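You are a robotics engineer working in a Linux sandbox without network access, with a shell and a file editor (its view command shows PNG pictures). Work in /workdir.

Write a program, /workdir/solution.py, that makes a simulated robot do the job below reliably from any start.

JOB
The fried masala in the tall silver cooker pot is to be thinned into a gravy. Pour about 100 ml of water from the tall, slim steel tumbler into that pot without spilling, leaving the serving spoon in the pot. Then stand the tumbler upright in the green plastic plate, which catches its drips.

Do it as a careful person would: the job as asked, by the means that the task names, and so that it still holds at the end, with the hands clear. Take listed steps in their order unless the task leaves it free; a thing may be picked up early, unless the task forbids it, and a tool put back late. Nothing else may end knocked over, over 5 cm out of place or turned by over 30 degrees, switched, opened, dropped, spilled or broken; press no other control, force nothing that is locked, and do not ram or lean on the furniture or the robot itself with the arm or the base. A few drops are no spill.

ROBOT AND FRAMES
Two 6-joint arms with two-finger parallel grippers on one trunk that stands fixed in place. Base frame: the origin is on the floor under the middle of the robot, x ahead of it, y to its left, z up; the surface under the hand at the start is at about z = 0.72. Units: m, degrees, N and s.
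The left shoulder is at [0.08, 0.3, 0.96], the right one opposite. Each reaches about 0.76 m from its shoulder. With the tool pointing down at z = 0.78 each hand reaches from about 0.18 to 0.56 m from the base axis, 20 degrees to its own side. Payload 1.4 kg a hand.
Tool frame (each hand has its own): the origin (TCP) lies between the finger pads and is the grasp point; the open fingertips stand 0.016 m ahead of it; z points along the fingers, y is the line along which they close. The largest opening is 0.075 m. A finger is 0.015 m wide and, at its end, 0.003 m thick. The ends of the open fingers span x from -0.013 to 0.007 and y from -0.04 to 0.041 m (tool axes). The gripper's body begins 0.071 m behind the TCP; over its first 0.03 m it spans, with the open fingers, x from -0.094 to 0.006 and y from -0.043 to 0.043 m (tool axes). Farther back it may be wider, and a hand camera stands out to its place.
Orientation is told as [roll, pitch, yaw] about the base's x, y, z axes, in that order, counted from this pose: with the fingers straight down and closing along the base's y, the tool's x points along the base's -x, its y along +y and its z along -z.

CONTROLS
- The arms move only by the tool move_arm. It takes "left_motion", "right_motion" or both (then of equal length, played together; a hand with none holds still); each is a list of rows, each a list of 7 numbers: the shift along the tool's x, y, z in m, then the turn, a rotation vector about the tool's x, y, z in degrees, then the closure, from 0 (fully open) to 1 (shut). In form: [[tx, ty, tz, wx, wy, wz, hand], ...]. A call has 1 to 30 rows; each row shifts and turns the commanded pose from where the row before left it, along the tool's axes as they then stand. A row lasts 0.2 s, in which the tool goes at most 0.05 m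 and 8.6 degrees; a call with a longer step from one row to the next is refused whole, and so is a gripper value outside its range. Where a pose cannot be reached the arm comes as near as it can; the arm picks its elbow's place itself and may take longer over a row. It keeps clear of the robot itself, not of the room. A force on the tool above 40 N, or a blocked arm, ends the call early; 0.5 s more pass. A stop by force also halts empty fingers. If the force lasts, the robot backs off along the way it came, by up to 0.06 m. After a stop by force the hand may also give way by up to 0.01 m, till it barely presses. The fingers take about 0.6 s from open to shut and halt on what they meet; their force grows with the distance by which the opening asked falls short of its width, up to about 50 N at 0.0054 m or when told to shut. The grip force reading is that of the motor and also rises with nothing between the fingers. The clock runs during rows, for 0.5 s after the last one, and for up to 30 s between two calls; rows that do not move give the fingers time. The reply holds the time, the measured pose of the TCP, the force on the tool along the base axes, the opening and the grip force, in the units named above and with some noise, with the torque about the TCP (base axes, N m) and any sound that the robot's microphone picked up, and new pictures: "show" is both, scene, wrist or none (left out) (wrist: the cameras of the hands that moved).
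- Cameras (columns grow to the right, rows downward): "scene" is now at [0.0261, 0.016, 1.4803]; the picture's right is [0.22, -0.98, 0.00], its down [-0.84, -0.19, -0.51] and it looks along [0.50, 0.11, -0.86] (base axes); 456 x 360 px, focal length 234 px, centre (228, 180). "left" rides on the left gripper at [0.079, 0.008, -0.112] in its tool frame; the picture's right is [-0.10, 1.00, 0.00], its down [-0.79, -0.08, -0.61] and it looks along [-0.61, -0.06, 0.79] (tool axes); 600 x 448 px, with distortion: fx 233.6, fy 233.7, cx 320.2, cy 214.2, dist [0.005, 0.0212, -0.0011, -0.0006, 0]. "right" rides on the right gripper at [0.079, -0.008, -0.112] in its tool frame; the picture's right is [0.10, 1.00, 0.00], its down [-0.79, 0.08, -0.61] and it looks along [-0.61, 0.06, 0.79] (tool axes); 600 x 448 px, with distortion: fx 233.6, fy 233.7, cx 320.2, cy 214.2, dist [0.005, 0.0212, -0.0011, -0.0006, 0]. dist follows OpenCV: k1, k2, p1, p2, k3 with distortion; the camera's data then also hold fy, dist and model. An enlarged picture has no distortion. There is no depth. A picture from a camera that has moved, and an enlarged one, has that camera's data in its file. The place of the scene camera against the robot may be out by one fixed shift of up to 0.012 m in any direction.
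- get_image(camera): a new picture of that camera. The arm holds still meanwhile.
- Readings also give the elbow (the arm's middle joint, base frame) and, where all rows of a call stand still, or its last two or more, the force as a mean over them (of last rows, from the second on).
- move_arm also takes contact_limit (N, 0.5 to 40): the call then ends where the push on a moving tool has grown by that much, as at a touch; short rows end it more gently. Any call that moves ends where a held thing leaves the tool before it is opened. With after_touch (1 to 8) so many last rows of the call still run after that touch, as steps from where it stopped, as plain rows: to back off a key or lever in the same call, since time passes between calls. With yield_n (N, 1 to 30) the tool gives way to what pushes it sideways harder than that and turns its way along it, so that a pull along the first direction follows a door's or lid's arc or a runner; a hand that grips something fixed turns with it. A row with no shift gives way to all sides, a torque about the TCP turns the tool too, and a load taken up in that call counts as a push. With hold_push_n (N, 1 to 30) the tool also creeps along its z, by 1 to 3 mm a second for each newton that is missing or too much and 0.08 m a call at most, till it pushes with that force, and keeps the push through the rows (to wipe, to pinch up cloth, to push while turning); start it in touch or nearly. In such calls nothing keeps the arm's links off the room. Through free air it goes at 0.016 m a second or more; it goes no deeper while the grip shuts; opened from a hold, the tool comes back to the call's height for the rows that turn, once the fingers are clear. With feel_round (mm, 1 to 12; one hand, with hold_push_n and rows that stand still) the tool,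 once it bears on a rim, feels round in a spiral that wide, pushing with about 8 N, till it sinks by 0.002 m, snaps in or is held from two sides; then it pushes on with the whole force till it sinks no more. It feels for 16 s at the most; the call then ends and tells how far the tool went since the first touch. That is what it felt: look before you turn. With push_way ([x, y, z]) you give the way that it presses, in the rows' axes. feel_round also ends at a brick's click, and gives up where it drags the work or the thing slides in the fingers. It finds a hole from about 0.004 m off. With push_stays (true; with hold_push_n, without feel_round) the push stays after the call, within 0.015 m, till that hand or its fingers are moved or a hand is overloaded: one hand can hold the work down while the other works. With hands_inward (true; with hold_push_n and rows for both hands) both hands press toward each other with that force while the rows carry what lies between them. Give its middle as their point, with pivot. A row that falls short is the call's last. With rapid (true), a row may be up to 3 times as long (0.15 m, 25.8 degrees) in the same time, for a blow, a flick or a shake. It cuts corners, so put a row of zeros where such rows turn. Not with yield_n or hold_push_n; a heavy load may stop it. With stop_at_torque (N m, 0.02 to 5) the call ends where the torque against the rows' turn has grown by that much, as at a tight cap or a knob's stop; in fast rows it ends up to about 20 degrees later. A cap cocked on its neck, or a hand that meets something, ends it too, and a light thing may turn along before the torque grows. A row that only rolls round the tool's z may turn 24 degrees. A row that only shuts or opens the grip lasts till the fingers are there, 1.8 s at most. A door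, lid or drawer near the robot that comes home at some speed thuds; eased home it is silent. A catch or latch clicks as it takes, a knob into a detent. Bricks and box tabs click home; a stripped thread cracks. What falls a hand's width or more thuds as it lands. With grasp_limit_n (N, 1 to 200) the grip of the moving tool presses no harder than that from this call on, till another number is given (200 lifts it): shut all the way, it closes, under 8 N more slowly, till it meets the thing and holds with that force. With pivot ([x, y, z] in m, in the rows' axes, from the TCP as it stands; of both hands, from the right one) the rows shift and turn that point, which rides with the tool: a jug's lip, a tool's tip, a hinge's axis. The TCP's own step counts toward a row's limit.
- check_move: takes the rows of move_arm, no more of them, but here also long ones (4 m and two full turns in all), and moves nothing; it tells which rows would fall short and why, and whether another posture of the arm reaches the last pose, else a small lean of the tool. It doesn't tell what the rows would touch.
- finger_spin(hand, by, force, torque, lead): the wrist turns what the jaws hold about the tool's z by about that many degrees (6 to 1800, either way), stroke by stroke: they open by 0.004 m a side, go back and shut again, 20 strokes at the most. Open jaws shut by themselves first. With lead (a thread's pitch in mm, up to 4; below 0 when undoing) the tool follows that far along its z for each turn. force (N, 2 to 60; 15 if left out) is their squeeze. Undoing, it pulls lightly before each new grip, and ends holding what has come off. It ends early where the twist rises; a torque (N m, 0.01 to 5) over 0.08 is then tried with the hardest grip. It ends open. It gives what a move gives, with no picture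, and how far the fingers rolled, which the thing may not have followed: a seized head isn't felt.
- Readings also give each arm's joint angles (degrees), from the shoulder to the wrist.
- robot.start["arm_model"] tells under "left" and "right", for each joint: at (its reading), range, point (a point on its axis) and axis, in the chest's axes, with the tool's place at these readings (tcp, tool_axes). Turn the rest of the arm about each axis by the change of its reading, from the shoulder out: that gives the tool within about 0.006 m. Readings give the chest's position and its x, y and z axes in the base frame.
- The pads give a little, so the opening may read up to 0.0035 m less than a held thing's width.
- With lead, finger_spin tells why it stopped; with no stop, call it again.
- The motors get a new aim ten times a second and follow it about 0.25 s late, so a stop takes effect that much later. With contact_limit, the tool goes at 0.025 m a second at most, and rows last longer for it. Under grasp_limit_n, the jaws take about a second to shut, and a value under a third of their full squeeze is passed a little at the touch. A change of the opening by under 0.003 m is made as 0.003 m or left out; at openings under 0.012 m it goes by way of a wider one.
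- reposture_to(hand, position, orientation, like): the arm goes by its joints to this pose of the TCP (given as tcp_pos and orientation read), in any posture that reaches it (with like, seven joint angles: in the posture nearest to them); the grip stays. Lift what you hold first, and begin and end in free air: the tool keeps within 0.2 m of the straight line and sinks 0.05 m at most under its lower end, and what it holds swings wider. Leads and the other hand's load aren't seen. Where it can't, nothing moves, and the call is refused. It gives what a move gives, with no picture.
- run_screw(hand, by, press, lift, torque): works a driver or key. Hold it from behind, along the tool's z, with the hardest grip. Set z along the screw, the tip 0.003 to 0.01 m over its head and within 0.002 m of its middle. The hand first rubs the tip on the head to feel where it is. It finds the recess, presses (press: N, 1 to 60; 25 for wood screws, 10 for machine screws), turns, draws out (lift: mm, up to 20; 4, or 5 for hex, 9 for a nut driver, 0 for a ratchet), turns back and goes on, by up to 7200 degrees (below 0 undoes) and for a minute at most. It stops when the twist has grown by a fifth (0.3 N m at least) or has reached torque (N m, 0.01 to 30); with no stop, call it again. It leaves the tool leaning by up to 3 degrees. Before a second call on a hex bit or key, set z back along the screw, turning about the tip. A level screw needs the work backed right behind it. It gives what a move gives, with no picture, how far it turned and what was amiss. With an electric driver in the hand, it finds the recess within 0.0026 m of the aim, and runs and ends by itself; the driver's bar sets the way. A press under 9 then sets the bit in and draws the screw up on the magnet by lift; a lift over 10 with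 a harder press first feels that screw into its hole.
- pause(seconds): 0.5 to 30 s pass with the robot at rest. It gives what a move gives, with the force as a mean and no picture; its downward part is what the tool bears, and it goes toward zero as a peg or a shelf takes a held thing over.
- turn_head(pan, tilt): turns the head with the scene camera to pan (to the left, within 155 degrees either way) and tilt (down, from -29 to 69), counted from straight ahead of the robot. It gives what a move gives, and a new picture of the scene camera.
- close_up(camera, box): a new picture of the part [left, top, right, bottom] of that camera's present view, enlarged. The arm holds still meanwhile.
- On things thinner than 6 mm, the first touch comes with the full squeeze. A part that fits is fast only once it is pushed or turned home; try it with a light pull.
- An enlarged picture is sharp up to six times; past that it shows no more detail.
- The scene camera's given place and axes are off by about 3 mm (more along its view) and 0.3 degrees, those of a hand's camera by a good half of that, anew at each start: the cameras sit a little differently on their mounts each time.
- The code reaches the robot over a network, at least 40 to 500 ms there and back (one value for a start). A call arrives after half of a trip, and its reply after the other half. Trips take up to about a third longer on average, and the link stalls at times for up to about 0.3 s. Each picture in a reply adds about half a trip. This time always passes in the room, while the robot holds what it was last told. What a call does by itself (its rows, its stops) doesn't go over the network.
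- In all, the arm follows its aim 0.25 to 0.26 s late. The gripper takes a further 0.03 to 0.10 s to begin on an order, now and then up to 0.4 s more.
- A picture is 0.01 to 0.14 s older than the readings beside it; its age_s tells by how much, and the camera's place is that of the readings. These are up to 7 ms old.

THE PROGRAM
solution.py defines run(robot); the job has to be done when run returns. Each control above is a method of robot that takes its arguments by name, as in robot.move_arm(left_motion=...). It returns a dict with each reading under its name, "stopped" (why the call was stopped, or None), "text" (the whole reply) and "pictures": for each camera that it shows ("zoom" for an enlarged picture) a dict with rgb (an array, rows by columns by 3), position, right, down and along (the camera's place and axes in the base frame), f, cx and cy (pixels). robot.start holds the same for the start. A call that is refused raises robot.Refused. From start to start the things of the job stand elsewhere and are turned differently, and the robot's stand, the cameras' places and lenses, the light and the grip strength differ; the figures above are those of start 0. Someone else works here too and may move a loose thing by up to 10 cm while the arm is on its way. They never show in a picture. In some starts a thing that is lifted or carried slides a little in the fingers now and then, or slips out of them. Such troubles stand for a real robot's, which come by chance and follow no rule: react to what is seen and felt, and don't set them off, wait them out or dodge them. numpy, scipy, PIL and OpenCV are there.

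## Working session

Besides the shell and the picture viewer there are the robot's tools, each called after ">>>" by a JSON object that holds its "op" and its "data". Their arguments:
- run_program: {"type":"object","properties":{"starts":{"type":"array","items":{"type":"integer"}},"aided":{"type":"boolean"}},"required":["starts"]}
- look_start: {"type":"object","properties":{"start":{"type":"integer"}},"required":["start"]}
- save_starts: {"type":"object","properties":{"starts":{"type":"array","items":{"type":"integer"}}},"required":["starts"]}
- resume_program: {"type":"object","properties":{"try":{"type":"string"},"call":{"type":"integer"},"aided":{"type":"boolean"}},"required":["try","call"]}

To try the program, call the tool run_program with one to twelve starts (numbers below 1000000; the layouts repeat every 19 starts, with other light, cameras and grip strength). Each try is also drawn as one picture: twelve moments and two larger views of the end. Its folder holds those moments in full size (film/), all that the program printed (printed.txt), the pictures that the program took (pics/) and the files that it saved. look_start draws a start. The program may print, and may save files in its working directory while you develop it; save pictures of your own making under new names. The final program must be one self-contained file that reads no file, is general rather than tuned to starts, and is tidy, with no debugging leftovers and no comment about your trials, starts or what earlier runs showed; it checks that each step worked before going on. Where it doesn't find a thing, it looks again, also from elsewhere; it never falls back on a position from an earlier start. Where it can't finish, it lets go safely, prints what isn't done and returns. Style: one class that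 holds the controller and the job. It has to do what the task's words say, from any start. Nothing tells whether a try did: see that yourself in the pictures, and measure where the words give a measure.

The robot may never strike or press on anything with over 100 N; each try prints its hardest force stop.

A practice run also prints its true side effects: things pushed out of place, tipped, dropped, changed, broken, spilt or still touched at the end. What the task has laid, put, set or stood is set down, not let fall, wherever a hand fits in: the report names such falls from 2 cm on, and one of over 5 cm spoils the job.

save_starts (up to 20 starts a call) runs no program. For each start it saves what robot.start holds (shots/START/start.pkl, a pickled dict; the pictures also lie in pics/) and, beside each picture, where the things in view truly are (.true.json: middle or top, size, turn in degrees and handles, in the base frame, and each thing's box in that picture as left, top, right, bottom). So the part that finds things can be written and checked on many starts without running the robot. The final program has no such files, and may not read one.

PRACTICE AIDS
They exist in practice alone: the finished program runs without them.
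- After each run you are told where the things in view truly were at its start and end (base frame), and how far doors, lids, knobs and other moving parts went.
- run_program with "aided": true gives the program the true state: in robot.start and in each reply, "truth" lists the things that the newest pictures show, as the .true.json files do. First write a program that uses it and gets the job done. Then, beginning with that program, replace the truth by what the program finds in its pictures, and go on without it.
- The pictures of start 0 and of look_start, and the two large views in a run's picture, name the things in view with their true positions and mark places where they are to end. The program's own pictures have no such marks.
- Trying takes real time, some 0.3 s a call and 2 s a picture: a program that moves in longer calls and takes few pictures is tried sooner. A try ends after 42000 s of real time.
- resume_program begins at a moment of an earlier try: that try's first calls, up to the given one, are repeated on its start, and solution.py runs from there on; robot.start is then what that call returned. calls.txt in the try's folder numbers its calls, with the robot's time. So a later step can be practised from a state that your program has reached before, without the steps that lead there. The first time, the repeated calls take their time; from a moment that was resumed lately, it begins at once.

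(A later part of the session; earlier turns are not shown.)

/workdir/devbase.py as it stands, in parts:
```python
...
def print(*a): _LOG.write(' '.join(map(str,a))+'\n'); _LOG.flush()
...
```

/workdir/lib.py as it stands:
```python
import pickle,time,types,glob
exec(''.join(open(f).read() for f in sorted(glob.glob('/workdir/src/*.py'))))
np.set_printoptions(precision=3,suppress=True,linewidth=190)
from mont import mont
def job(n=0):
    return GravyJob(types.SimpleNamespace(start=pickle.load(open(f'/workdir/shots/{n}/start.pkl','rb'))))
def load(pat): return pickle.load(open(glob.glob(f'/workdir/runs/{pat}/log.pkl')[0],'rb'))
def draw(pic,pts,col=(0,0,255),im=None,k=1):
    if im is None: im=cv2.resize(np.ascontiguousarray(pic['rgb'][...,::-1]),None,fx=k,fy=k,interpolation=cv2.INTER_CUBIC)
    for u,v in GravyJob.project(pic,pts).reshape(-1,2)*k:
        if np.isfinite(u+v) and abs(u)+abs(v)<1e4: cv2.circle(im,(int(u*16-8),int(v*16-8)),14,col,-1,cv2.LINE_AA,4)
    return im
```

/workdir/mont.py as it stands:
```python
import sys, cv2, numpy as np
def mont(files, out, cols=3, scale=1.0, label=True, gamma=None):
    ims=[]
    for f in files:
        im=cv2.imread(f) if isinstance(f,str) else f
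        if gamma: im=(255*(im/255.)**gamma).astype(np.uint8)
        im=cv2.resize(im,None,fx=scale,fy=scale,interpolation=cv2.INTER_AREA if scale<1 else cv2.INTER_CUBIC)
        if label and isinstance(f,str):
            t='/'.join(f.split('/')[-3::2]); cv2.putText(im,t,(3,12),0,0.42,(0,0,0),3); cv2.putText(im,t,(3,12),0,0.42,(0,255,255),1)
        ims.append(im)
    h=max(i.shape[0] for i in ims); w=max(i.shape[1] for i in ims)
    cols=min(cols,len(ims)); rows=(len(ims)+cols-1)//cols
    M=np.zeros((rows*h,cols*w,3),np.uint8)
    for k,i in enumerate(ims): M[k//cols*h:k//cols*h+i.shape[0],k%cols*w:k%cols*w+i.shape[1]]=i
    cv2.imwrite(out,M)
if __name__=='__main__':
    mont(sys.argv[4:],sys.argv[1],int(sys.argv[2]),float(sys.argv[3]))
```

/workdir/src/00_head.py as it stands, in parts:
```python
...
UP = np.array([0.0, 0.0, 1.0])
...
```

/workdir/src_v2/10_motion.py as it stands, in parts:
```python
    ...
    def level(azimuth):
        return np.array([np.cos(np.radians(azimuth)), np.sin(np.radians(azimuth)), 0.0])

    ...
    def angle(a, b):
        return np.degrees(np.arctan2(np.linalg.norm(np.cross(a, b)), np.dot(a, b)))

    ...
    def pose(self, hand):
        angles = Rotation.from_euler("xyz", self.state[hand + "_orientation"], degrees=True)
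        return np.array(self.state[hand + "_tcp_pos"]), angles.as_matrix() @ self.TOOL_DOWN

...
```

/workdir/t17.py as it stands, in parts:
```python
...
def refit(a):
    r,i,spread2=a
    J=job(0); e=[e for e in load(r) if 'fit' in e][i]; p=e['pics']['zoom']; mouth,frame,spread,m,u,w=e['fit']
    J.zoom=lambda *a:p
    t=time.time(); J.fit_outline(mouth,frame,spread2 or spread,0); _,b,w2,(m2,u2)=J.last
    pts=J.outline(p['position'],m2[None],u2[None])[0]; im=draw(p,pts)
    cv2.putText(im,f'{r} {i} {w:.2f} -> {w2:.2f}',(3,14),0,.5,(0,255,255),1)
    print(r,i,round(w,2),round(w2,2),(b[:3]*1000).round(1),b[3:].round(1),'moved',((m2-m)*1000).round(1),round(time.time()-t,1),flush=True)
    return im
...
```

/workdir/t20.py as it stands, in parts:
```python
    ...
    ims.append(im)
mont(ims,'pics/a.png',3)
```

>>> {"op": "run_program", "data": {"starts": [8,11,13,14,15,16,19,20,21,22,23,37], "aided": true}}

```text
start 8: the program ran to its end; ended at 112 s after 59 calls; force stops 0; side effects: none; picture: runs/017_start8/film.png
truly, at the start (base frame, m): steel tumbler middle [0.53, -0.03, 0.784], turned 132.0 degrees; pressure cooker pot middle [0.58, 0.2, 0.788], turned 90.0 degrees; green plastic plate middle [0.532, -0.263, 0.729], turned 154.0 degrees; steel serving spoon middle [0.597, 0.232, 0.812], turned 61.0 degrees; aluminium cover plate middle [0.808, -0.315, 0.801], turned -90.0 degrees; matchbox middle [0.772, 0.428, 0.727], turned -42.0 degrees; black iron pot middle [0.808, -0.315, 0.764], turned -90.0 degrees; eggshell half middle [0.729, 0.059, 0.732], turned -150.0 degrees; eggshell half middle [0.776, 0.139, 0.732], turned 110.0 degrees; soya chunk middle [0.769, -0.132, 0.728], turned -171.0 degrees; eggshell half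 middle [0.763, 0.093, 0.732], turned 160.0 degrees; soya chunk middle [0.789, -0.154, 0.728], turned 108.0 degrees; open soya chunk packet middle [0.785, -0.146, 0.734]
truly, at the end (base frame, m): steel tumbler middle [0.532, -0.263, 0.788], turned 109.0 degrees; pressure cooker pot middle [0.58, 0.2, 0.788], turned 90.0 degrees; green plastic plate middle [0.532, -0.263, 0.729], turned 154.0 degrees; aluminium cover plate middle [0.808, -0.315, 0.801], turned -90.0 degrees
truly, parts that move: power key slides from 0 (shut) to 2 (open) mm: -0 at the start, -0 to -0 on the way, -0 at the end; black gas knob turns from 0 (shut) to 160 (open) degrees: 0 at the start, 0 to 0 on the way, 0 at the end; plus key slides from 0 (shut) to 2 (open) mm: -0 at the start, -0 to -0 on the way, -0 at the end; minus key slides from 0 (shut) to 2 (open) mm: -0 at the start, -0 to -0 on the way, -0 at the end
Poured 100 ml into the pot.
The tumbler stands in the plate.

start 11: the program ran to its end; ended at 93 s after 66 calls; force stops 0; side effects: none; picture: runs/017_start11/film.png
truly, at the start (base frame, m): steel tumbler middle [0.56, 0.036, 0.784], turned 56.0 degrees; pressure cooker pot middle [0.63, 0.25, 0.788], turned 90.0 degrees; green plastic plate middle [0.583, -0.18, 0.729], turned -162.0 degrees; steel serving spoon middle [0.647, 0.282, 0.812], turned 61.0 degrees
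truly, at the end (base frame, m): steel tumbler middle [0.585, -0.179, 0.788], turned 34.0 degrees; pressure cooker pot middle [0.63, 0.25, 0.788], turned 90.0 degrees; green plastic plate middle [0.583, -0.18, 0.729], turned -162.0 degrees
truly, parts that move: power key slides from 0 (shut) to 2 (open) mm: -0 at the start, -0 to -0 on the way, -0 at the end; black gas knob turns from 0 (shut) to 160 (open) degrees: 0 at the start, 0 to 0 on the way, 0 at the end; plus key slides from 0 (shut) to 2 (open) mm: -0 at the start, -0 to -0 on the way, -0 at the end; minus key slides from 0 (shut) to 2 (open) mm: -0 at the start, -0 to -0 on the way, -0 at the end
Poured 100 ml into the pot.
The tumbler stands in the plate.

start 13: the program ran to its end; ended at 107 s after 65 calls; force stops 0; side effects: none; picture: runs/017_start13/film.png
truly, at the start (base frame, m): steel tumbler middle [0.424, -0.067, 0.784], turned -8.0 degrees; pressure cooker pot middle [0.53, 0.2, 0.788], turned 90.0 degrees; green plastic plate middle [0.473, -0.251, 0.729], turned 154.0 degrees; steel serving spoon middle [0.547, 0.232, 0.812], turned 61.0 degrees; aluminium cover plate middle [0.758, -0.315, 0.801], turned -90.0 degrees; matchbox middle [0.722, 0.428, 0.727], turned -42.0 degrees; black iron pot middle [0.758, -0.315, 0.764], turned -90.0 degrees; soya chunk middle [0.719, -0.132, 0.728], turned -171.0 degrees; eggshell half middle [0.726, 0.139, 0.732], turned 110.0 degrees; soya chunk middle [0.739, -0.154, 0.728], turned 108.0 degrees; open soya chunk packet middle [0.735, -0.146, 0.734]; eggshell half middle [0.679, 0.059, 0.732], turned -150.0 degrees; eggshell half middle [0.713, 0.093, 0.732], turned 160.0 degrees; soya chunk middle [0.739, -0.133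, 0.727], turned 52.0 degrees; soya chunk middle [0.757, -0.152, 0.729], turned 11.0 degrees; eggshell half middle [0.773, 0.159, 0.732], turned -40.0 degrees
truly, at the end (base frame, m): steel tumbler middle [0.474, -0.25, 0.788], turned -52.0 degrees; pressure cooker pot middle [0.53, 0.2, 0.788], turned 90.0 degrees; green plastic plate middle [0.473, -0.251, 0.729], turned 154.0 degrees; aluminium cover plate middle [0.758, -0.315, 0.801], turned -90.0 degrees; steel mixing bowl middle [0.73, -0.62, 0.751], turned -90.0 degrees; black iron pot middle [0.758, -0.315, 0.764], turned -90.0 degrees; steel serving spoon middle [0.547, 0.232, 0.812], turned 61.0 degrees
truly, parts that move: black gas knob turns from 0 (shut) to 160 (open) degrees: 0 at the start, 0 to 0 on the way, 0 at the end; power key slides from 0 (shut) to 2 (open) mm: -0 at the start, -0 to -0 on the way, -0 at the end; plus key slides from 0 (shut) to 2 (open) mm: -0 at the start, -0 to -0 on the way, -0 at the end; minus key slides from 0 (shut) to 2 (open) mm: -0 at the start, -0 to -0 on the way, -0 at the end
Poured 100 ml into the pot.
The tumbler stands in the plate.

start 14: the program ran to its end; ended at 106 s after 60 calls; force stops 0; side effects: none; picture: runs/017_start14/film.png
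truly, at the start (base frame, m): steel tumbler middle [0.564, -0.002, 0.784], turned -164.0 degrees; pressure cooker pot middle [0.63, 0.2, 0.788], turned 90.0 degrees; green plastic plate middle [0.548, -0.149, 0.729], turned -11.0 degrees; steel serving spoon middle [0.647, 0.232, 0.812], turned 61.0 degrees
truly, at the end (base frame, m): steel tumbler middle [0.546, -0.145, 0.788], turned -160.0 degrees; pressure cooker pot middle [0.63, 0.2, 0.788], turned 90.0 degrees; green plastic plate middle [0.548, -0.149, 0.729], turned -11.0 degrees
truly, parts that move: black gas knob turns from 0 (shut) to 160 (open) degrees: 0 at the start, 0 to 0 on the way, 0 at the end; power key slides from 0 (shut) to 2 (open) mm: -0 at the start, -0 to -0 on the way, -0 at the end; plus key slides from 0 (shut) to 2 (open) mm: -0 at the start, -0 to -0 on the way, -0 at the end; minus key slides from 0 (shut) to 2 (open) mm: -0 at the start, -0 to -0 on the way, -0 at the end
Poured 100 ml into the pot.
The tumbler stands in the plate.

start 15: the program ran to its end; ended at 96 s after 66 calls; force stops 0; side effects: none; picture: runs/017_start15/film.png
truly, at the start (base frame, m): steel tumbler middle [0.496, 0.045, 0.784], turned -155.0 degrees; pressure cooker pot middle [0.58, 0.25, 0.788], turned 90.0 degrees; green plastic plate middle [0.568, -0.235, 0.729], turned -11.0 degrees; steel serving spoon middle [0.597, 0.282, 0.812], turned 61.0 degrees; eggshell half middle [0.729, 0.109, 0.732], turned -150.0 degrees; aluminium cover plate middle [0.808, -0.265, 0.801], turned -90.0 degrees; eggshell half middle [0.776, 0.189, 0.732], turned 110.0 degrees; eggshell half middle [0.763, 0.143, 0.732], turned 160.0 degrees; black iron pot middle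 [0.808, -0.265, 0.764], turned -90.0 degrees; spent match middle [0.725, 0.06, 0.721], turned -35.0 degrees
truly, at the end (base frame, m): steel tumbler middle [0.58, -0.237, 0.788], turned 175.0 degrees; pressure cooker pot middle [0.58, 0.25, 0.788], turned 90.0 degrees; green plastic plate middle [0.568, -0.235, 0.729], turned -11.0 degrees; steel serving spoon middle [0.597, 0.282, 0.812], turned 61.0 degrees; steel mixing bowl middle [0.78, -0.57, 0.751], turned -90.0 degrees
truly, parts that move: power key slides from 0 (shut) to 2 (open) mm: -0 at the start, -0 to -0 on the way, -0 at the end; black gas knob turns from 0 (shut) to 160 (open) degrees: 0 at the start, 0 to 0 on the way, 0 at the end; plus key slides from 0 (shut) to 2 (open) mm: -0 at the start, -0 to -0 on the way, -0 at the end; minus key slides from 0 (shut) to 2 (open) mm: -0 at the start, -0 to -0 on the way, -0 at the end
Poured 100 ml into the pot.
The tumbler stands in the plate.

start 16: the program ran to its end; ended at 90 s after 58 calls; force stops 0; side effects: steel tumbler is still touched; picture: runs/017_start16/film.png
truly, at the start (base frame, m): steel tumbler middle [0.573, -0.004, 0.784], turned -100.0 degrees; pressure cooker pot middle [0.58, 0.25, 0.788], turned 90.0 degrees; green plastic plate middle [0.553, -0.247, 0.729], turned -162.0 degrees; steel serving spoon middle [0.597, 0.282, 0.812], turned 61.0 degrees; eggshell half middle [0.729, 0.109, 0.732], turned -150.0 degrees; aluminium cover plate middle [0.808, -0.265, 0.801], turned -90.0 degrees; eggshell half middle [0.776, 0.189, 0.732], turned 110.0 degrees; eggshell half middle [0.763, 0.143, 0.732], turned 160.0 degrees; black iron pot middle [0.808, -0.265, 0.764], turned -90.0 degrees
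truly, at the end (base frame, m): steel tumbler middle [0.54, -0.241, 0.822], turned -124.0 degrees; pressure cooker pot middle [0.58, 0.25, 0.788], turned 90.0 degrees; green plastic plate middle [0.553, -0.247, 0.729], turned -162.0 degrees; aluminium cover plate middle [0.808, -0.265, 0.801], turned -90.0 degrees; soya chunk middle [0.747, -0.101, 0.727], turned -88.0 degrees; black iron pot middle [0.808, -0.265, 0.764], turned -90.0 degrees; soya chunk middle [0.769, -0.082, 0.728], turned -171.0 degrees; soya chunk middle [0.789, -0.104, 0.728], turned 108.0 degrees; open soya chunk packet middle [0.785, -0.096, 0.734]; soya chunk middle [0.807, -0.102, 0.729], turned 11.0 degrees; soya chunk middle [0.821, -0.085, 0.728], turned -47.0 degrees; soya chunk middle [0.838, -0.095, 0.73], turned -77.0 degrees; spent match middle [0.725, 0.06, 0.721], turned -35.0 degrees; blue jar lid middle [0.798, 0.061, 0.838], turned -90.0 degrees; turmeric jar middle [0.798, 0.061, 0.781], turned -90.0 degrees; eggshell half middle [0.729, 0.109, 0.732], turned -150.0 degrees
truly, parts that move: black gas knob turns from 0 (shut) to 160 (open) degrees: 0 at the start, 0 to 0 on the way, 0 at the end; power key slides from 0 (shut) to 2 (open) mm: -0 at the start, -0 to -0 on the way, -0 at the end; plus key slides from 0 (shut) to 2 (open) mm: -0 at the start, -0 to -0 on the way, -0 at the end
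Poured 100 ml into the pot.
Not done: standing the tumbler in the plate (a pose is out of the right arm's reach).
Not done: putting the tumbler down (a pose is out of the right arm's reach).

start 19: the program ran to its end; ended at 81 s after 59 calls; force stops 0; side effects: none; picture: runs/017_start19/film.png
truly, at the start (base frame, m): steel tumbler middle [0.542, 0.008, 0.784], turned 51.0 degrees; pressure cooker pot middle [0.58, 0.25, 0.788], turned 90.0 degrees; green plastic plate middle [0.539, -0.197, 0.729], turned -37.0 degrees; steel serving spoon middle [0.597, 0.282, 0.812], turned 61.0 degrees; eggshell half middle [0.729, 0.109, 0.732], turned -150.0 degrees; aluminium cover plate middle [0.808, -0.265, 0.801], turned -90.0 degrees; eggshell half middle [0.776, 0.189, 0.732], turned 110.0 degrees; eggshell half middle [0.763, 0.143, 0.732], turned 160.0 degrees; black iron pot middle [0.808, -0.265, 0.764], turned -90.0 degrees
truly, at the end (base frame, m): steel tumbler middle [0.544, -0.194, 0.788], turned 32.0 degrees; pressure cooker pot middle [0.58, 0.25, 0.788], turned 90.0 degrees; green plastic plate middle [0.539, -0.197, 0.729], turned -37.0 degrees; steel mixing bowl middle [0.78, -0.57, 0.751], turned -90.0 degrees; steel serving spoon middle [0.597, 0.282, 0.812], turned 61.0 degrees
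truly, parts that move: black gas knob turns from 0 (shut) to 160 (open) degrees: 0 at the start, 0 to 0 on the way, 0 at the end; power key slides from 0 (shut) to 2 (open) mm: -0 at the start, -0 to -0 on the way, -0 at the end; plus key slides from 0 (shut) to 2 (open) mm: -0 at the start, -0 to -0 on the way, -0 at the end; minus key slides from 0 (shut) to 2 (open) mm: -0 at the start, -0 to -0 on the way, -0 at the end
Poured 100 ml into the pot.
The tumbler stands in the plate.

start 20: the program ran to its end; ended at 90 s after 64 calls; force stops 0; side effects: none; picture: runs/017_start20/film.png
truly, at the start (base frame, m): steel tumbler middle [0.64, -0.043, 0.784], turned 133.0 degrees; pressure cooker pot middle [0.58, 0.15, 0.788], turned 90.0 degrees; green plastic plate middle [0.475, -0.247, 0.729], turned -1.0 degrees; steel serving spoon middle [0.597, 0.182, 0.812], turned 61.0 degrees; matchbox middle [0.772, 0.378, 0.727], turned -42.0 degrees; aluminium cover plate middle [0.808, -0.365, 0.801], turned -90.0 degrees; open soya chunk packet middle [0.785, -0.196, 0.734]; soya chunk middle [0.789, -0.204, 0.728], turned 108.0 degrees; black iron pot middle [0.808, -0.365, 0.764], turned -90.0 degrees; soya chunk middle [0.807, -0.202, 0.729], turned 11.0 degrees
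truly, at the end (base frame, m): steel tumbler middle [0.479, -0.251, 0.788], turned 128.0 degrees; pressure cooker pot middle [0.58, 0.15, 0.788], turned 90.0 degrees; green plastic plate middle [0.475, -0.247, 0.729], turned -1.0 degrees; aluminium cover plate middle [0.808, -0.365, 0.801], turned -90.0 degrees; black iron pot middle [0.808, -0.365, 0.764], turned -90.0 degrees
truly, parts that move: power key slides from 0 (shut) to 2 (open) mm: -0 at the start, -0 to -0 on the way, -0 at the end; black gas knob turns from 0 (shut) to 160 (open) degrees: 0 at the start, 0 to 0 on the way, 0 at the end; plus key slides from 0 (shut) to 2 (open) mm: -0 at the start, -0 to -0 on the way, -0 at the end; minus key slides from 0 (shut) to 2 (open) mm: -0 at the start, -0 to -0 on the way, -0 at the end
Poured 100 ml into the pot.
The tumbler stands in the plate.

start 21: the program ran to its end; ended at 107 s after 67 calls; force stops 0; side effects: none; picture: runs/017_start21/film.png
truly, at the start (base frame, m): steel tumbler middle [0.678, -0.045, 0.784], turned -119.0 degrees; pressure cooker pot middle [0.58, 0.2, 0.788], turned 90.0 degrees; green plastic plate middle [0.492, -0.173, 0.729], turned -167.0 degrees; steel serving spoon middle [0.597, 0.232, 0.812], turned 61.0 degrees; aluminium cover plate middle [0.808, -0.315, 0.801], turned -90.0 degrees; matchbox middle [0.772, 0.428, 0.727], turned -42.0 degrees; black iron pot middle [0.808, -0.315, 0.764], turned -90.0 degrees; eggshell half middle [0.729, 0.059, 0.732], turned -150.0 degrees; eggshell half middle [0.776, 0.139, 0.732], turned 110.0 degrees; soya chunk middle [0.789, -0.154, 0.728], turned 108.0 degrees; open soya chunk packet middle [0.785, -0.146, 0.734]; eggshell half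 middle [0.763, 0.093, 0.732], turned 160.0 degrees
truly, at the end (base frame, m): steel tumbler middle [0.492, -0.17, 0.788], turned -93.0 degrees; pressure cooker pot middle [0.58, 0.2, 0.788], turned 90.0 degrees; green plastic plate middle [0.492, -0.173, 0.729], turned -167.0 degrees; aluminium cover plate middle [0.808, -0.315, 0.801], turned -90.0 degrees; steel mixing bowl middle [0.78, -0.62, 0.751], turned -90.0 degrees
truly, parts that move: power key slides from 0 (shut) to 2 (open) mm: -0 at the start, -0 to -0 on the way, -0 at the end; plus key slides from 0 (shut) to 2 (open) mm: -0 at the start, -0 to -0 on the way, -0 at the end; black gas knob turns from 0 (shut) to 160 (open) degrees: 0 at the start, 0 to 0 on the way, 0 at the end; minus key slides from 0 (shut) to 2 (open) mm: -0 at the start, -0 to -0 on the way, -0 at the end
Poured 100 ml into the pot.
The tumbler stands in the plate.

start 22: the program ran to its end; ended at 96 s after 59 calls; force stops 0; side effects: none; picture: runs/017_start22/film.png
truly, at the start (base frame, m): steel tumbler middle [0.523, -0.022, 0.784], turned -20.0 degrees; pressure cooker pot middle [0.58, 0.2, 0.788], turned 90.0 degrees; green plastic plate middle [0.56, -0.178, 0.729], turned -167.0 degrees; steel serving spoon middle [0.597, 0.232, 0.812], turned 61.0 degrees; aluminium cover plate middle [0.808, -0.315, 0.801], turned -90.0 degrees; matchbox middle [0.772, 0.428, 0.727], turned -42.0 degrees; black iron pot middle [0.808, -0.315, 0.764], turned -90.0 degrees; eggshell half middle [0.729, 0.059, 0.732], turned -150.0 degrees; soya chunk middle [0.769, -0.132, 0.728], turned -171.0 degrees; eggshell half middle [0.776, 0.139, 0.732], turned 110.0 degrees; soya chunk middle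 [0.789, -0.154, 0.728], turned 108.0 degrees; open soya chunk packet middle [0.785, -0.146, 0.734]; eggshell half middle [0.763, 0.093, 0.732], turned 160.0 degrees
truly, at the end (base frame, m): steel tumbler middle [0.562, -0.177, 0.788], turned -37.0 degrees; pressure cooker pot middle [0.58, 0.2, 0.788], turned 90.0 degrees; green plastic plate middle [0.56, -0.178, 0.729], turned -167.0 degrees; aluminium cover plate middle [0.808, -0.315, 0.801], turned -90.0 degrees; steel mixing bowl middle [0.78, -0.62, 0.751], turned -90.0 degrees
truly, parts that move: black gas knob turns from 0 (shut) to 160 (open) degrees: 0 at the start, 0 to 0 on the way, 0 at the end; power key slides from 0 (shut) to 2 (open) mm: -0 at the start, -0 to -0 on the way, -0 at the end; plus key slides from 0 (shut) to 2 (open) mm: -0 at the start, -0 to -0 on the way, -0 at the end; minus key slides from 0 (shut) to 2 (open) mm: -0 at the start, -0 to -0 on the way, -0 at the end
Poured 100 ml into the pot.
The tumbler stands in the plate.

start 23: the program ran to its end; ended at 89 s after 63 calls; force stops 0; side effects: none; picture: runs/017_start23/film.png
truly, at the start (base frame, m): steel tumbler middle [0.649, -0.09, 0.784], turned -159.0 degrees; pressure cooker pot middle [0.58, 0.15, 0.788], turned 90.0 degrees; green plastic plate middle [0.533, -0.307, 0.729], turned 110.0 degrees; steel serving spoon middle [0.597, 0.182, 0.812], turned 61.0 degrees; spent match middle [0.769, 0.28, 0.721], turned -67.0 degrees; matchbox middle [0.772, 0.378, 0.727], turned -42.0 degrees; aluminium cover plate middle [0.808, -0.365, 0.801], turned -90.0 degrees; open soya chunk packet middle [0.785, -0.196, 0.734]; soya chunk middle [0.789, -0.204, 0.728], turned 108.0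 degrees; black iron pot middle [0.808, -0.365, 0.764], turned -90.0 degrees; soya chunk middle [0.807, -0.202, 0.729], turned 11.0 degrees
truly, at the end (base frame, m): steel tumbler middle [0.535, -0.303, 0.788], turned 179.0 degrees; pressure cooker pot middle [0.58, 0.15, 0.788], turned 90.0 degrees; green plastic plate middle [0.533, -0.307, 0.729], turned 110.0 degrees; aluminium cover plate middle [0.808, -0.365, 0.801], turned -90.0 degrees; black iron pot middle [0.808, -0.365, 0.764], turned -90.0 degrees
truly, parts that move: power key slides from 0 (shut) to 2 (open) mm: -0 at the start, -0 to -0 on the way, -0 at the end; plus key slides from 0 (shut) to 2 (open) mm: -0 at the start, -0 to -0 on the way, -0 at the end; black gas knob turns from 0 (shut) to 160 (open) degrees: 0 at the start, 0 to 0 on the way, 0 at the end; minus key slides from 0 (shut) to 2 (open) mm: -0 at the start, -0 to -0 on the way, -0 at the end
Poured 100 ml into the pot.
The tumbler stands in the plate.

start 37: the program ran to its end; ended at 101 s after 65 calls; force stops 0; side effects: none; picture: runs/017_start37/film.png
truly, at the start (base frame, m): steel tumbler middle [0.644, -0.075, 0.784], turned -160.0 degrees; pressure cooker pot middle [0.58, 0.25, 0.788], turned 90.0 degrees; green plastic plate middle [0.527, -0.258, 0.729], turned 8.0 degrees; steel serving spoon middle [0.597, 0.282, 0.812], turned 61.0 degrees; eggshell half middle [0.729, 0.109, 0.732], turned -150.0 degrees; aluminium cover plate middle [0.808, -0.265, 0.801], turned -90.0 degrees; eggshell half middle [0.776, 0.189, 0.732], turned 110.0 degrees; eggshell half middle [0.763, 0.143, 0.732], turned 160.0 degrees; black iron pot middle [0.808, -0.265, 0.764], turned -90.0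 degrees
truly, at the end (base frame, m): steel tumbler middle [0.533, -0.257, 0.788], turned -172.0 degrees; pressure cooker pot middle [0.58, 0.25, 0.788], turned 90.0 degrees; green plastic plate middle [0.527, -0.258, 0.729], turned 8.0 degrees; steel mixing bowl middle [0.78, -0.57, 0.751], turned -90.0 degrees; steel serving spoon middle [0.597, 0.282, 0.812], turned 61.0 degrees
truly, parts that move: power key slides from 0 (shut) to 2 (open) mm: -0 at the start, -0 to -0 on the way, -0 at the end; black gas knob turns from 0 (shut) to 160 (open) degrees: 0 at the start, 0 to 0 on the way, 0 at the end; plus key slides from 0 (shut) to 2 (open) mm: -0 at the start, -0 to -0 on the way, -0 at the end; minus key slides from 0 (shut) to 2 (open) mm: -0 at the start, -0 to -0 on the way, -0 at the end
Poured 100 ml into the pot.
The tumbler stands in the plate.
```

```bash
cd /workdir; grep -v '  inspect.*[0-9] $' runs/017_start16/dev.txt | cut -c1-210 | head -48; for d in runs/017_*; do echo $d $(grep -E '^outline' $d/dev.txt | sed 's/.*score \([0-9.]*\).*/\1/' | tr '\n' ' ') '|' $(grep LENIENT $d/dev.txt | sed 's/ *inspect \([a-z]*\).*score \([0-9.]*\).*/\1:\2/' | tr '\n' ' ') $(grep -c MAKEWAY $d/dev.txt) $(grep -E '^water' $d/dev.txt | cut -d' ' -f2,4 | tr '\n' ' '); done
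```

```text
search pot [0.56 0.  ] [0.5785 0.2536]
search plate [0.56 0.  ] [ 0.5531 -0.2488]
search tumbler [0.56 0.  ] [ 0.5744 -0.0034]
swing 0 room 0.075
  inspect pot [0.5785 0.2536] [0.5784 0.2538] score 0.94 LENIENT
  inspect plate [ 0.5531 -0.2488] [ 0.5525 -0.2481] score 0.84 LENIENT
  inspect tumbler [ 0.5744 -0.0034] [ 0.5746 -0.002 ] score 0.36 LENIENT
outline sight_standing d [ 9.8 14.4 25.7] lean [ 3. -6.] score 0.35 tool [-72.2  14.7 104.8] mouth [0.5722 0.0085 0.8733] true [0.573, -0.004, 0.784] 0
  glide t=22.0 p=[ 0.5043 -0.0304  0.8138] err=[-1.   2.2 -0.2] rot=[ 0.  -0.2  0.3] dq=[ 0.32  0.19 -0.09 -0.2  -0.03 -0.11] q=[ 30.  44. 128. -66.  88.   2.] w=0.075
outline sight_standing d [-5.6  2.7 10.6] lean [ 0.5 -1.3] score 0.57 tool [-76.9  -0.7  42.5] mouth [ 0.5576 -0.0012  0.8772] true [0.573, -0.004, 0.784] 0
search tumbler [0.562 0.006] [ 0.5744 -0.0034]
  glide t=25.8 p=[ 0.517  -0.02    0.8125] err=[-0.3  0.4 -0.6] rot=[-0.1 -0.2  0.2] dq=[ 0.03  0.22 -0.11 -0.22  0.01 -0.24] q=[ 31.  46. 124. -66.  90.   3.] w=0.075
  settle t=25.8 p=[ 0.517  -0.02    0.8125] err=[-0.3  0.4 -0.6] rot=[-0.1 -0.2  0.2] dq=[ 0.03  0.22 -0.11 -0.22  0.01 -0.24] q=[ 31.  46. 124. -66.  90.   3.] w=0.075
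outline sight_standing d [-1.7  0.5  0.1] lean [ 0.2 -0.6] score 0.63 tool [-70.7  -0.6  26.3] mouth [ 0.5553 -0.0019  0.8749] true [0.573, -0.004, 0.784] 0
  glide t=29.6 p=[ 0.5368 -0.0084  0.814 ] err=[-1.3 -0.6  1.3] rot=[-0.3 -0.3  0.2] dq=[ 0.07 -0.35  0.39 -0.14 -0.02 -0.45] q=[ 31.  49. 118. -63.  90.   3.] w=0.075
  settle t=31.8 p=[ 0.5369 -0.0077  0.8098] err=[-1.2  0.1 -2.9] rot=[-0.1  0.6  0.2] dq=[ 0.07  0.15 -0.11  0.46 -0.12  0.15] q=[ 31.  49. 117. -63.  90.   4.] w=0.075
outline sight_standing d [ 0.6 -0.4  2.7] lean [-0. -0.] score 0.53 tool [-67.4  -1.    3. ] mouth [ 0.5557 -0.0024  0.8744] true [0.573, -0.004, 0.784] 0
  glide t=35.3 p=[0.5573 0.0045 0.8153] err=[-0.6  1.4 -0.1] rot=[ 0.2 -0.2  0.3] dq=[ 0.1   0.19 -0.07 -0.33 -0.1   0.08] q=[ 31.  51. 111. -59.  90.   4.] w=0.075
  settle t=35.3 p=[0.5573 0.0045 0.8153] err=[-0.6  1.4 -0.1] rot=[ 0.2 -0.2  0.3] dq=[ 0.1   0.19 -0.07 -0.33 -0.1   0.08] q=[ 31.  51. 111. -59.  90.   4.] w=0.075
outline sight_standing d [-1.3 -0.7  0.1] lean [-0.   0.4] score 0.59 tool [-53.6  -2.1 -17.2] mouth [ 0.5559 -0.0026  0.8711] true [0.573, -0.004, 0.784] 0
  glide t=42.4 p=[0.5596 0.0052 0.8427] err=[ 0.8  1.2 -3.6] rot=[-0.1  0.3  0.3] dq=[-0.02  0.65 -0.61  0.19 -0.24  0.07] q=[ 31.  46. 111. -54.  90.   4.] w=0.0614
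outline sight_held d [-0.2  0.1  1.1] lean [-0.6  0. ] score 0.64 tool [-53.1  -0.2 -18.6] mouth [ 0.5561 -0.001   0.8986] true [0.572, -0.002, 0.808] 1
  glide t=46.3 p=[0.5592 0.0042 0.9605] err=[ 0.4  0.2 -4.5] rot=[-0.1  0.3  0.3] dq=[-0.12  0.6  -0.05 -0.21 -0.34 -0.03] q=[ 31.  29. 107. -33.  90.   3.] w=0.0614
plan [0.5646 0.2608] {'azimuth': np.float64(53.00246462173029), 'twist': 15, 'back': 0.0, 'offset': array([-0.039 ,  0.0015,  0.    ])}
  glide t=49.5 p=[0.5006 0.183  0.9581] err=[ 2.1  0.3 11. ] rot=[ 1.1 -1.1 -0.4] dq=[ 0.02 -0.73 -0.06 -0.83  0.39  0.23] q=[ 41.  45.  80. -23.  63.  -3.] w=0.0612
  glide t=52.9 p=[0.5713 0.2242 0.9418] err=[-3.6  0.8 -6.1] rot=[0.2 0.9 0.4] dq=[ 0.1  -0.39  1.75 -0.96 -0.56  0.53] q=[ 46.  68.  37.   7.  81. -45.] w=0.0612
  inspect pot [0.5785 0.2536] [0.5808 0.257 ] score 0.66 LENIENT
   rim [  0.5  11.4 -41.2] 0.52
   rim [ 0.1 -0.1 -0.1] 0.53
water 128.2 score 0.44 eps [3.9 8.2] D 0.249 true tilt 47
   rim [  1.7  10.8 -41.5] 0.54
   rim [-0.1  0.   0.5] 0.54
water 135.9 score 0.43 eps [3.6 8.6] D 0.213 true tilt 47
   rim [  1.8  12.6 -39.8] 0.53
   rim [ 0.  -0.  -0.5] 0.54
water 118.0 score 0.43 eps [4.3 7.2] D 0.289 true tilt 47
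   rim [  1.1  12.  -41.4] 0.54
   rim [0.1 0.  0. ] 0.54
water 130.8 score 0.44 eps [3.8 8.2] D 0.233 true tilt 47
outline sight_held d [-1.8 -0.7  1.3] lean [-1.   2.4] score 0.25 tool [-54.4   0.1 -18.5] mouth [0.5399 0.2426 0.9894] true [0.584, 0.206, 0.91] 47
  inspect pot [0.5785 0.2536] [0.5795 0.2575] score 0.62 LENIENT
TIP at 69.5
  glide t=75.8 p=[0.5766 0.2228 0.939 ] err=[ 0.2  0.6 -2.8] rot=[0.  0.8 0.2] dq=[-0.07  0.85 -1.57  1.15 -0.43  0.45] q=[ 47.  68.  37.   5.  86. -54.] w=0.0612
  glide t=77.3 p=[0.5732 0.2261 0.9491] err=[-1.7  2.7  1.2] rot=[0.3 0.1 0.4] dq=[ 0.2   0.5  -1.14  0.53 -0.36  0.23] q=[ 46.  69.  34.   8.  81. -45.] w=0.0612
swing 0 room 0.039
  glide t=87.6 p=[ 0.5369 -0.2394  0.851 ] err=[-1.   1.4 -3.2] rot=[-0.3  0.6  0.3] dq=[ 0.21  0.21 -0.17  0.54 -0.05 -0.19] q=[  6.  32. 139. -68.  88.   3.] w=0.0612
outline sight_held d [-6.1 -0.2  1.6] lean [-0.3  9.8] score 0.48 tool [-55.1  -0.2 -15.7] mouth [ 0.5349 -0.2437  0.9081] true [0.54, -0.241, 0.822] 11
  inspect plate [ 0.5531 -0.2488] [ 0.5517 -0.2453] score 0.64 LENIENT
runs/017_start11 0.32 0.56 0.57 0.54 0.5 0.6 0.57 0.56 | pot:0.92 plate:0.33 tumbler:0.16 pot:0.6 pot:0.6 plate:0.66 1 133.5 0.8 133.5 0.76
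runs/017_start13 0.36 0.6 0.64 0.57 0.55 0.58 0.58 0.53 | pot:0.94 plate:0.43 tumbler:0.48 pot:0.61 pot:0.6 plate:0.72 0 131.6 0.82 131.0 0.83
runs/017_start14 0.43 0.61 0.65 0.53 0.62 0.6 0.57 0.51 | pot:0.93 plate:0.63 tumbler:0.31 pot:0.62 pot:0.61 plate:0.67 0 132.0 0.78 130.4 0.75
runs/017_start15 0.38 0.61 0.65 0.61 0.55 0.62 0.59 0.68 | pot:0.94 plate:0.13 tumbler:0.39 pot:0.57 pot:0.58 plate:0.69 1 137.3 0.81 137.0 0.81
runs/017_start16 0.35 0.57 0.63 0.53 0.59 0.64 0.25 0.48 | pot:0.94 plate:0.84 tumbler:0.36 pot:0.66 pot:0.62 plate:0.64 0 128.2 0.44 135.9 0.43 118.0 0.43 130.8 0.44
runs/017_start19 0.43 0.63 0.63 0.64 0.59 0.72 0.55 0.67 | pot:0.94 plate:0.5 tumbler:0.4 pot:0.6 pot:0.62 plate:0.67 0 126.2 0.88 125.3 0.86
runs/017_start20 0.52 0.54 0.54 0.47 0.59 0.62 0.59 0.64 | pot:0.93 plate:1.0 tumbler:0.09 pot:0.67 pot:0.65 plate:0.69 1 130.5 0.92 129.7 0.91
runs/017_start21 0.43 0.66 0.66 0.56 0.56 0.61 0.57 0.6 | pot:0.96 plate:1.0 tumbler:0.03 pot:0.62 pot:0.62 plate:0.66 1 157.3 0.76 145.6 0.73 147.2 0.79
runs/017_start22 0.38 0.61 0.63 0.63 0.56 0.64 0.63 0.72 | pot:0.94 plate:0.33 tumbler:0.32 pot:0.61 pot:0.6 plate:0.68 0 135.5 0.83 134.8 0.85
runs/017_start23 0.37 0.52 0.54 0.47 0.51 0.48 0.56 0.36 | pot:0.92 plate:0.96 tumbler:0.35 pot:0.6 pot:0.58 plate:0.65 0 140.4 0.88 139.7 0.87
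runs/017_start37 0.44 0.53 0.57 0.5 0.55 0.5 0.58 0.44 | pot:0.94 plate:0.97 tumbler:0.43 pot:0.59 pot:0.59 pot:0.58 plate:0.71 0 146.4 0.73 145.8 0.76
runs/017_start8 0.4 0.64 0.62 0.55 0.56 0.55 0.64 0.61 | pot:0.94 plate:0.4 tumbler:0.36 pot:0.65 pot:0.65 plate:0.69 0 134.2 0.81 133.5 0.77
```

```bash
cd /workdir; tail -n +49 runs/017_start16/dev.txt | cut -c1-200 | head -30; grep -h '   rim' runs/017_*/dev.txt | awk 'NR%2==1' | tr '\n' ';' | tr -s ' '; cat > t23.py <<'E'
from lib import *
import sys
J=job(0); ims=[]
ring=np.array([J.level(a) for a in range(0,360,10)])
for r,idx in [a.split(':') for a in sys.argv[1:]]:
    F=[e for e in load(r) if 'rim' in e]
    for i in map(int,idx.split(',')):
        e=F[i]; p=e['pics']['zoom']; m,w,sp=e['rim']
        im=draw(p,m+J.RIM_LINE_R*ring@e['frame'].T)
        if 'water' in e: im=draw(p,e['water'][2],(0,255,0),im)
        else: im=draw(p,e['m']+J.RIM_LINE_R*ring@e['frame'].T,(255,128,0),im)
        cv2.putText(im,f'{r} {i} {w:.2f} '+(str(np.round(e['water'][:2],2)) if 'water' in e else ''),(3,14),0,.5,(0,255,255),1); ims.append(im)
mont(ims,'pics/a.png',4,.68,gamma=.7)
E
python3 t23.py 017_start16:0,1,2,3 017_start21:0,1,3,5
```

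```text
swing 0 room 0.039
  glide t=87.6 p=[ 0.5369 -0.2394  0.851 ] err=[-1.   1.4 -3.2] rot=[-0.3  0.6  0.3] dq=[ 0.21  0.21 -0.17  0.54 -0.05 -0.19] q=[  6.  32. 139. -68.  88.   3.] w=0.0612
outline sight_held d [-6.1 -0.2  1.6] lean [-0.3  9.8] score 0.48 tool [-55.1  -0.2 -15.7] mouth [ 0.5349 -0.2437  0.9081] true [0.54, -0.241, 0.822] 11
  inspect plate [ 0.5531 -0.2488] [ 0.5517 -0.2453] score 0.64 LENIENT
TROUBLE Traceback (most recent call last):
  File "solution.py", line 1016, in g
    try: f()
         ~^^
  File "solution.py", line 917, in stand_in_plate
    self.lower()
    ~~~~~~~~~~^^
  File "solution.py", line 885, in lower
    self.glide([(pos - depth * UP - miss, axes)], speed=0.03)
    ~~~~~~~~~~^^^^^^^^^^^^^^^^^^^^^^^^^^^^^^^^^^^^^^^^^^^^^^^
  File "solution.py", line 976, in glide
    super().glide(*a, **k); s.rep('  glide')
    ~~~~~~~~~~~~~^^^^^^^^^
  File "solution.py", line 232, in glide
    raise RuntimeError(f"a pose is out of the {hand} arm's reach")
RuntimeError: a pose is out of the right arm's reach

LETGO NoneType: None

swing 0 room 0.039
TROUBLE ^^^^^^^^^^^^^^^^^^^^^^
  File "solution.py", line 874, in carry_to
    self.carry([(np.r_[pos[:2], self.CARRY_Z], axes), (pos + 0.035 * UP, axes)])
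    ~~~~~~~~~~^^^^^^^^^^^^^^^^^^^^^^^^^^^^^^^^^^^^^^^^^^^^^^^^^^^^^^^^^^^^^^^^^^
  File "solution.py", line 866, in carry
    self.glide([(np.r_[pos[:2], self.CARRY_Z + 0.01] - back, upright), *poses],
 rim [-5. 0.7 15.4] 0.74; rim [-6.1 0.9 15.4] 0.76; rim [ 0.2 -4.1 4. ] 0.72; rim [-2.4 -3.5 4.4] 0.71; rim [ -3.2 8.1 -22.5] 0.74; rim [ -1.4 7.4 -22.9] 0.74; rim [-17. 7.1 31.8] 0.69; rim [-16.4 8.9 31.2] 0.65; rim [ 0.5 11.4 -41.2] 0.52; rim [ 1.7 10.8 -41.5] 0.54; rim [ 1.8 12.6 -39.8] 0.53; rim [ 1.1 12. -41.4] 0.54; rim [-8.5 6.5 -2.2] 0.72; rim [-7.8 5.8 -2.4] 0.72; rim [-1.5 -0.7 4.4] 0.72; rim [-1.5 0.2 4.4] 0.69; rim [ -3.7 3.7 -16.3] 0.74; rim [ -4.1 3.2 -16.1] 0.72; rim [ -1.4 3.9 -15.3] 0.72; rim [ 2.4 0.8 -8.2] 0.69; rim [ 0.1 -0.4 -7.8] 0.67; rim [ 1.9 3. -9.4] 0.72; rim [ 1.4 2.6 -9.3] 0.7; rim [-13.8 -9.9 19.2] 0.71; rim [-10.5 -10. 18.8] 0.73; rim [-3.6 -2.6 15.9] 0.7; rim [-4.7 -1. 16.4] 0.68;
```

View /workdir/pics/a.png

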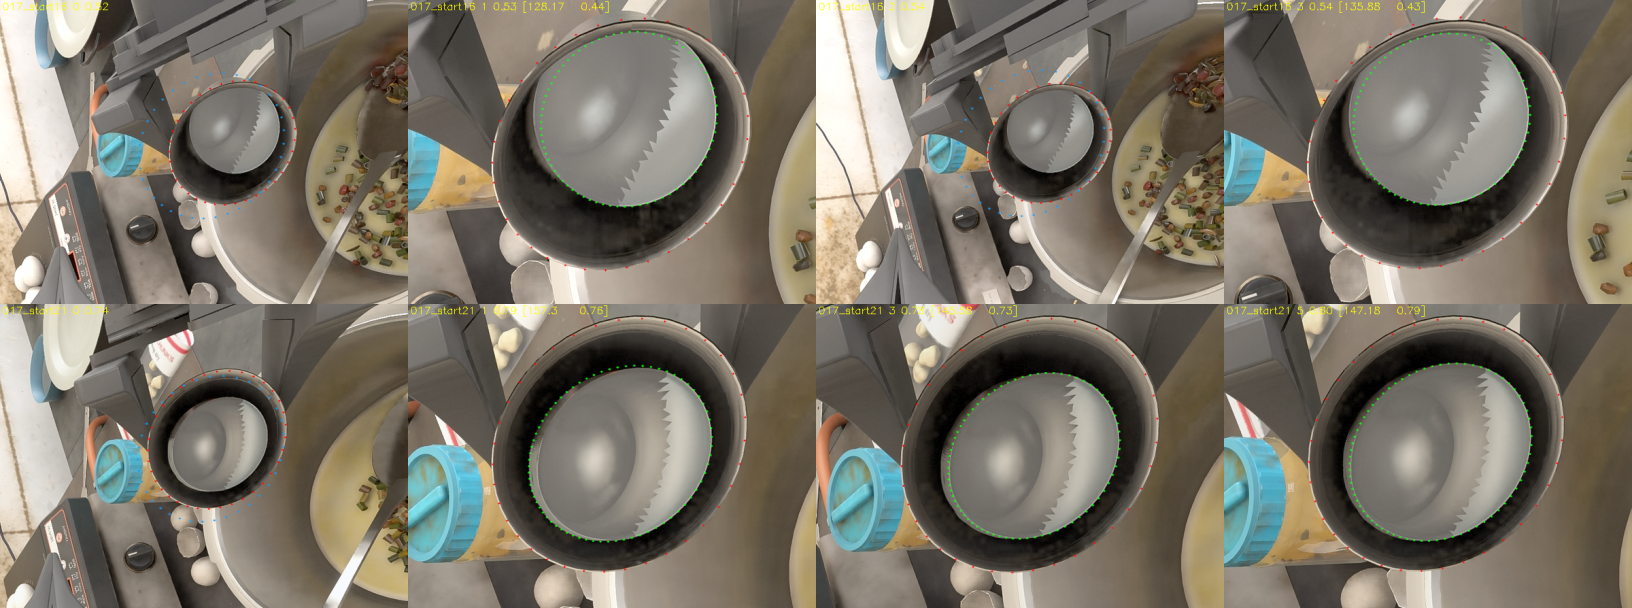

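```bash
cd /workdir; cat > t24.py <<'E'
from lib import *
import sys
J=job(0)
for d in sorted(glob.glob('runs/017_*'))+sorted(glob.glob('runs/015_*')):
    L=pickle.load(open(d+'/log.pkl','rb')); o=[]; sk=None
    for e in L:
        if 'fit' in e and 'sight_held' in e['via']:
            T=[t for t in e['truth'] if t['name']=='steel tumbler']
            if not T: continue
            J.state=e['read']; p,R=J.pose('right'); m,u=e['fit'][3:5]; A=R@e['skew'].T
            mv=p+R@A.T@(m-p); uv=R@A.T@u
            sk=Rotation.from_matrix(e['skew']).as_rotvec(degrees=True)
            c=mv-.064*uv; raw=m-.064*u
            o.append(f"{(1000*(c-T[0]['centre'])).round().astype(int)} t{J.angle(uv,UP):.0f}/{T[0].get('tilt')}")
    if o: print(d[5:],sk.round(1),' | '.join(o))
E
python3 t24.py
```

```text
017_start11 [ 1.2 -1.9 -3.2] [ 11  -2 -16] t1/1 | [ 15  -2 -13] t44/44 | [ 11  -3 -19] t1/2
017_start13 [ 1.4  2.7 -3.5] [-2  5  2] t1/1 | [-2  6  2] t43/43 | [4 2 1] t4/3
017_start14 [-0.4  4.7  1. ] [-2  5  9] t1/1 | [-1  7 14] t46/44 | [2 2 4] t1/1
017_start15 [-0.8 -3.3  2. ] [ 18  -7 -25] t1/1 | [ 28   2 -15] t45/46 | [ 11  -4 -27] t1/1
017_start16 [ 1.2  7.9 -3.1] [-11   7  27] t1/1 | [-8 15 32] t46/47 | [-9  0 23] t10/11
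017_start19 [-1.   2.   2.6] [7 1 0] t0/0 | [6 4 6] t45/45 | [ 5  0 -2] t1/1
017_start20 [ 0.7  1.1 -1.9] [ 7 -1 -5] t1/1 | [ 4  1 -6] t45/46 | [ 6  1 -7] t1/2
017_start21 [-0.5  3.3  1.2] [2 3 4] t1/1 | [2 8 6] t45/45 | [ 6  1 -3] t2/1
017_start22 [ 0.2  0.1 -0.5] [ 3  1 -7] t1/0 | [ 3 -1 -4] t45/45 | [ 4  0 -8] t1/1
017_start23 [ 0.4  0.7 -1. ] [3 3 4] t2/0 | [1 4 3] t44/44 | [ 6 -1 -3] t5/5
017_start37 [ 1.1 -1.7 -2.7] [  9   5 -17] t1/1 | [ 10   2 -13] t45/46 | [  9   2 -21] t2/3
017_start8 [ 2.3 -1.  -5.6] [ 14   1 -14] t2/2 | [ 12  -2 -13] t43/44 | [ 16   0 -17] t2/1
015_start10 [ 2.2  2.6 -5.7] [0 5 2] t2/2 | [-1 -1  3] t45/44 | [ 2  0 -4] t1/1
015_start12 [ 0.4  3.2 -1. ] [3 8 4] t1/1 | [0 7 5] t45/45 | [ 5  1 -1] t1/2
015_start14 [-0.4  4.8  1. ] [-2  4  8] t1/1 | [-1  7 14] t45/43 | [1 2 5] t1/1
015_start17 [ 0.8  6.2 -1.9] [-4  7 15] t1/1 | [-8 12 14] t45/43 | [ 1 -2 14] t2/3
015_start6 [ 0.2  5.5 -0.5] [-3  5 16] t1/1 | [-8  8 16] t44/44 | [-4  2 11] t1/1
015_start7 [ 0.7  6.  -1.8] [-3  8 15] t1/1 | [-8  9 19] t46/44 | [-2  2 11] t2/4
015_start8 [ 2.2  1.  -6. ] [ 13  -1 -15] t4/2 | [ 11  -4 -13] t44/44 | [ 15  -2 -17] t2/2
015_start9 [ 1.9  3.3 -4.7] [1 7 7] t1/2 | [-2  4  9] t44/43 | [3 3 2] t1/1
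```

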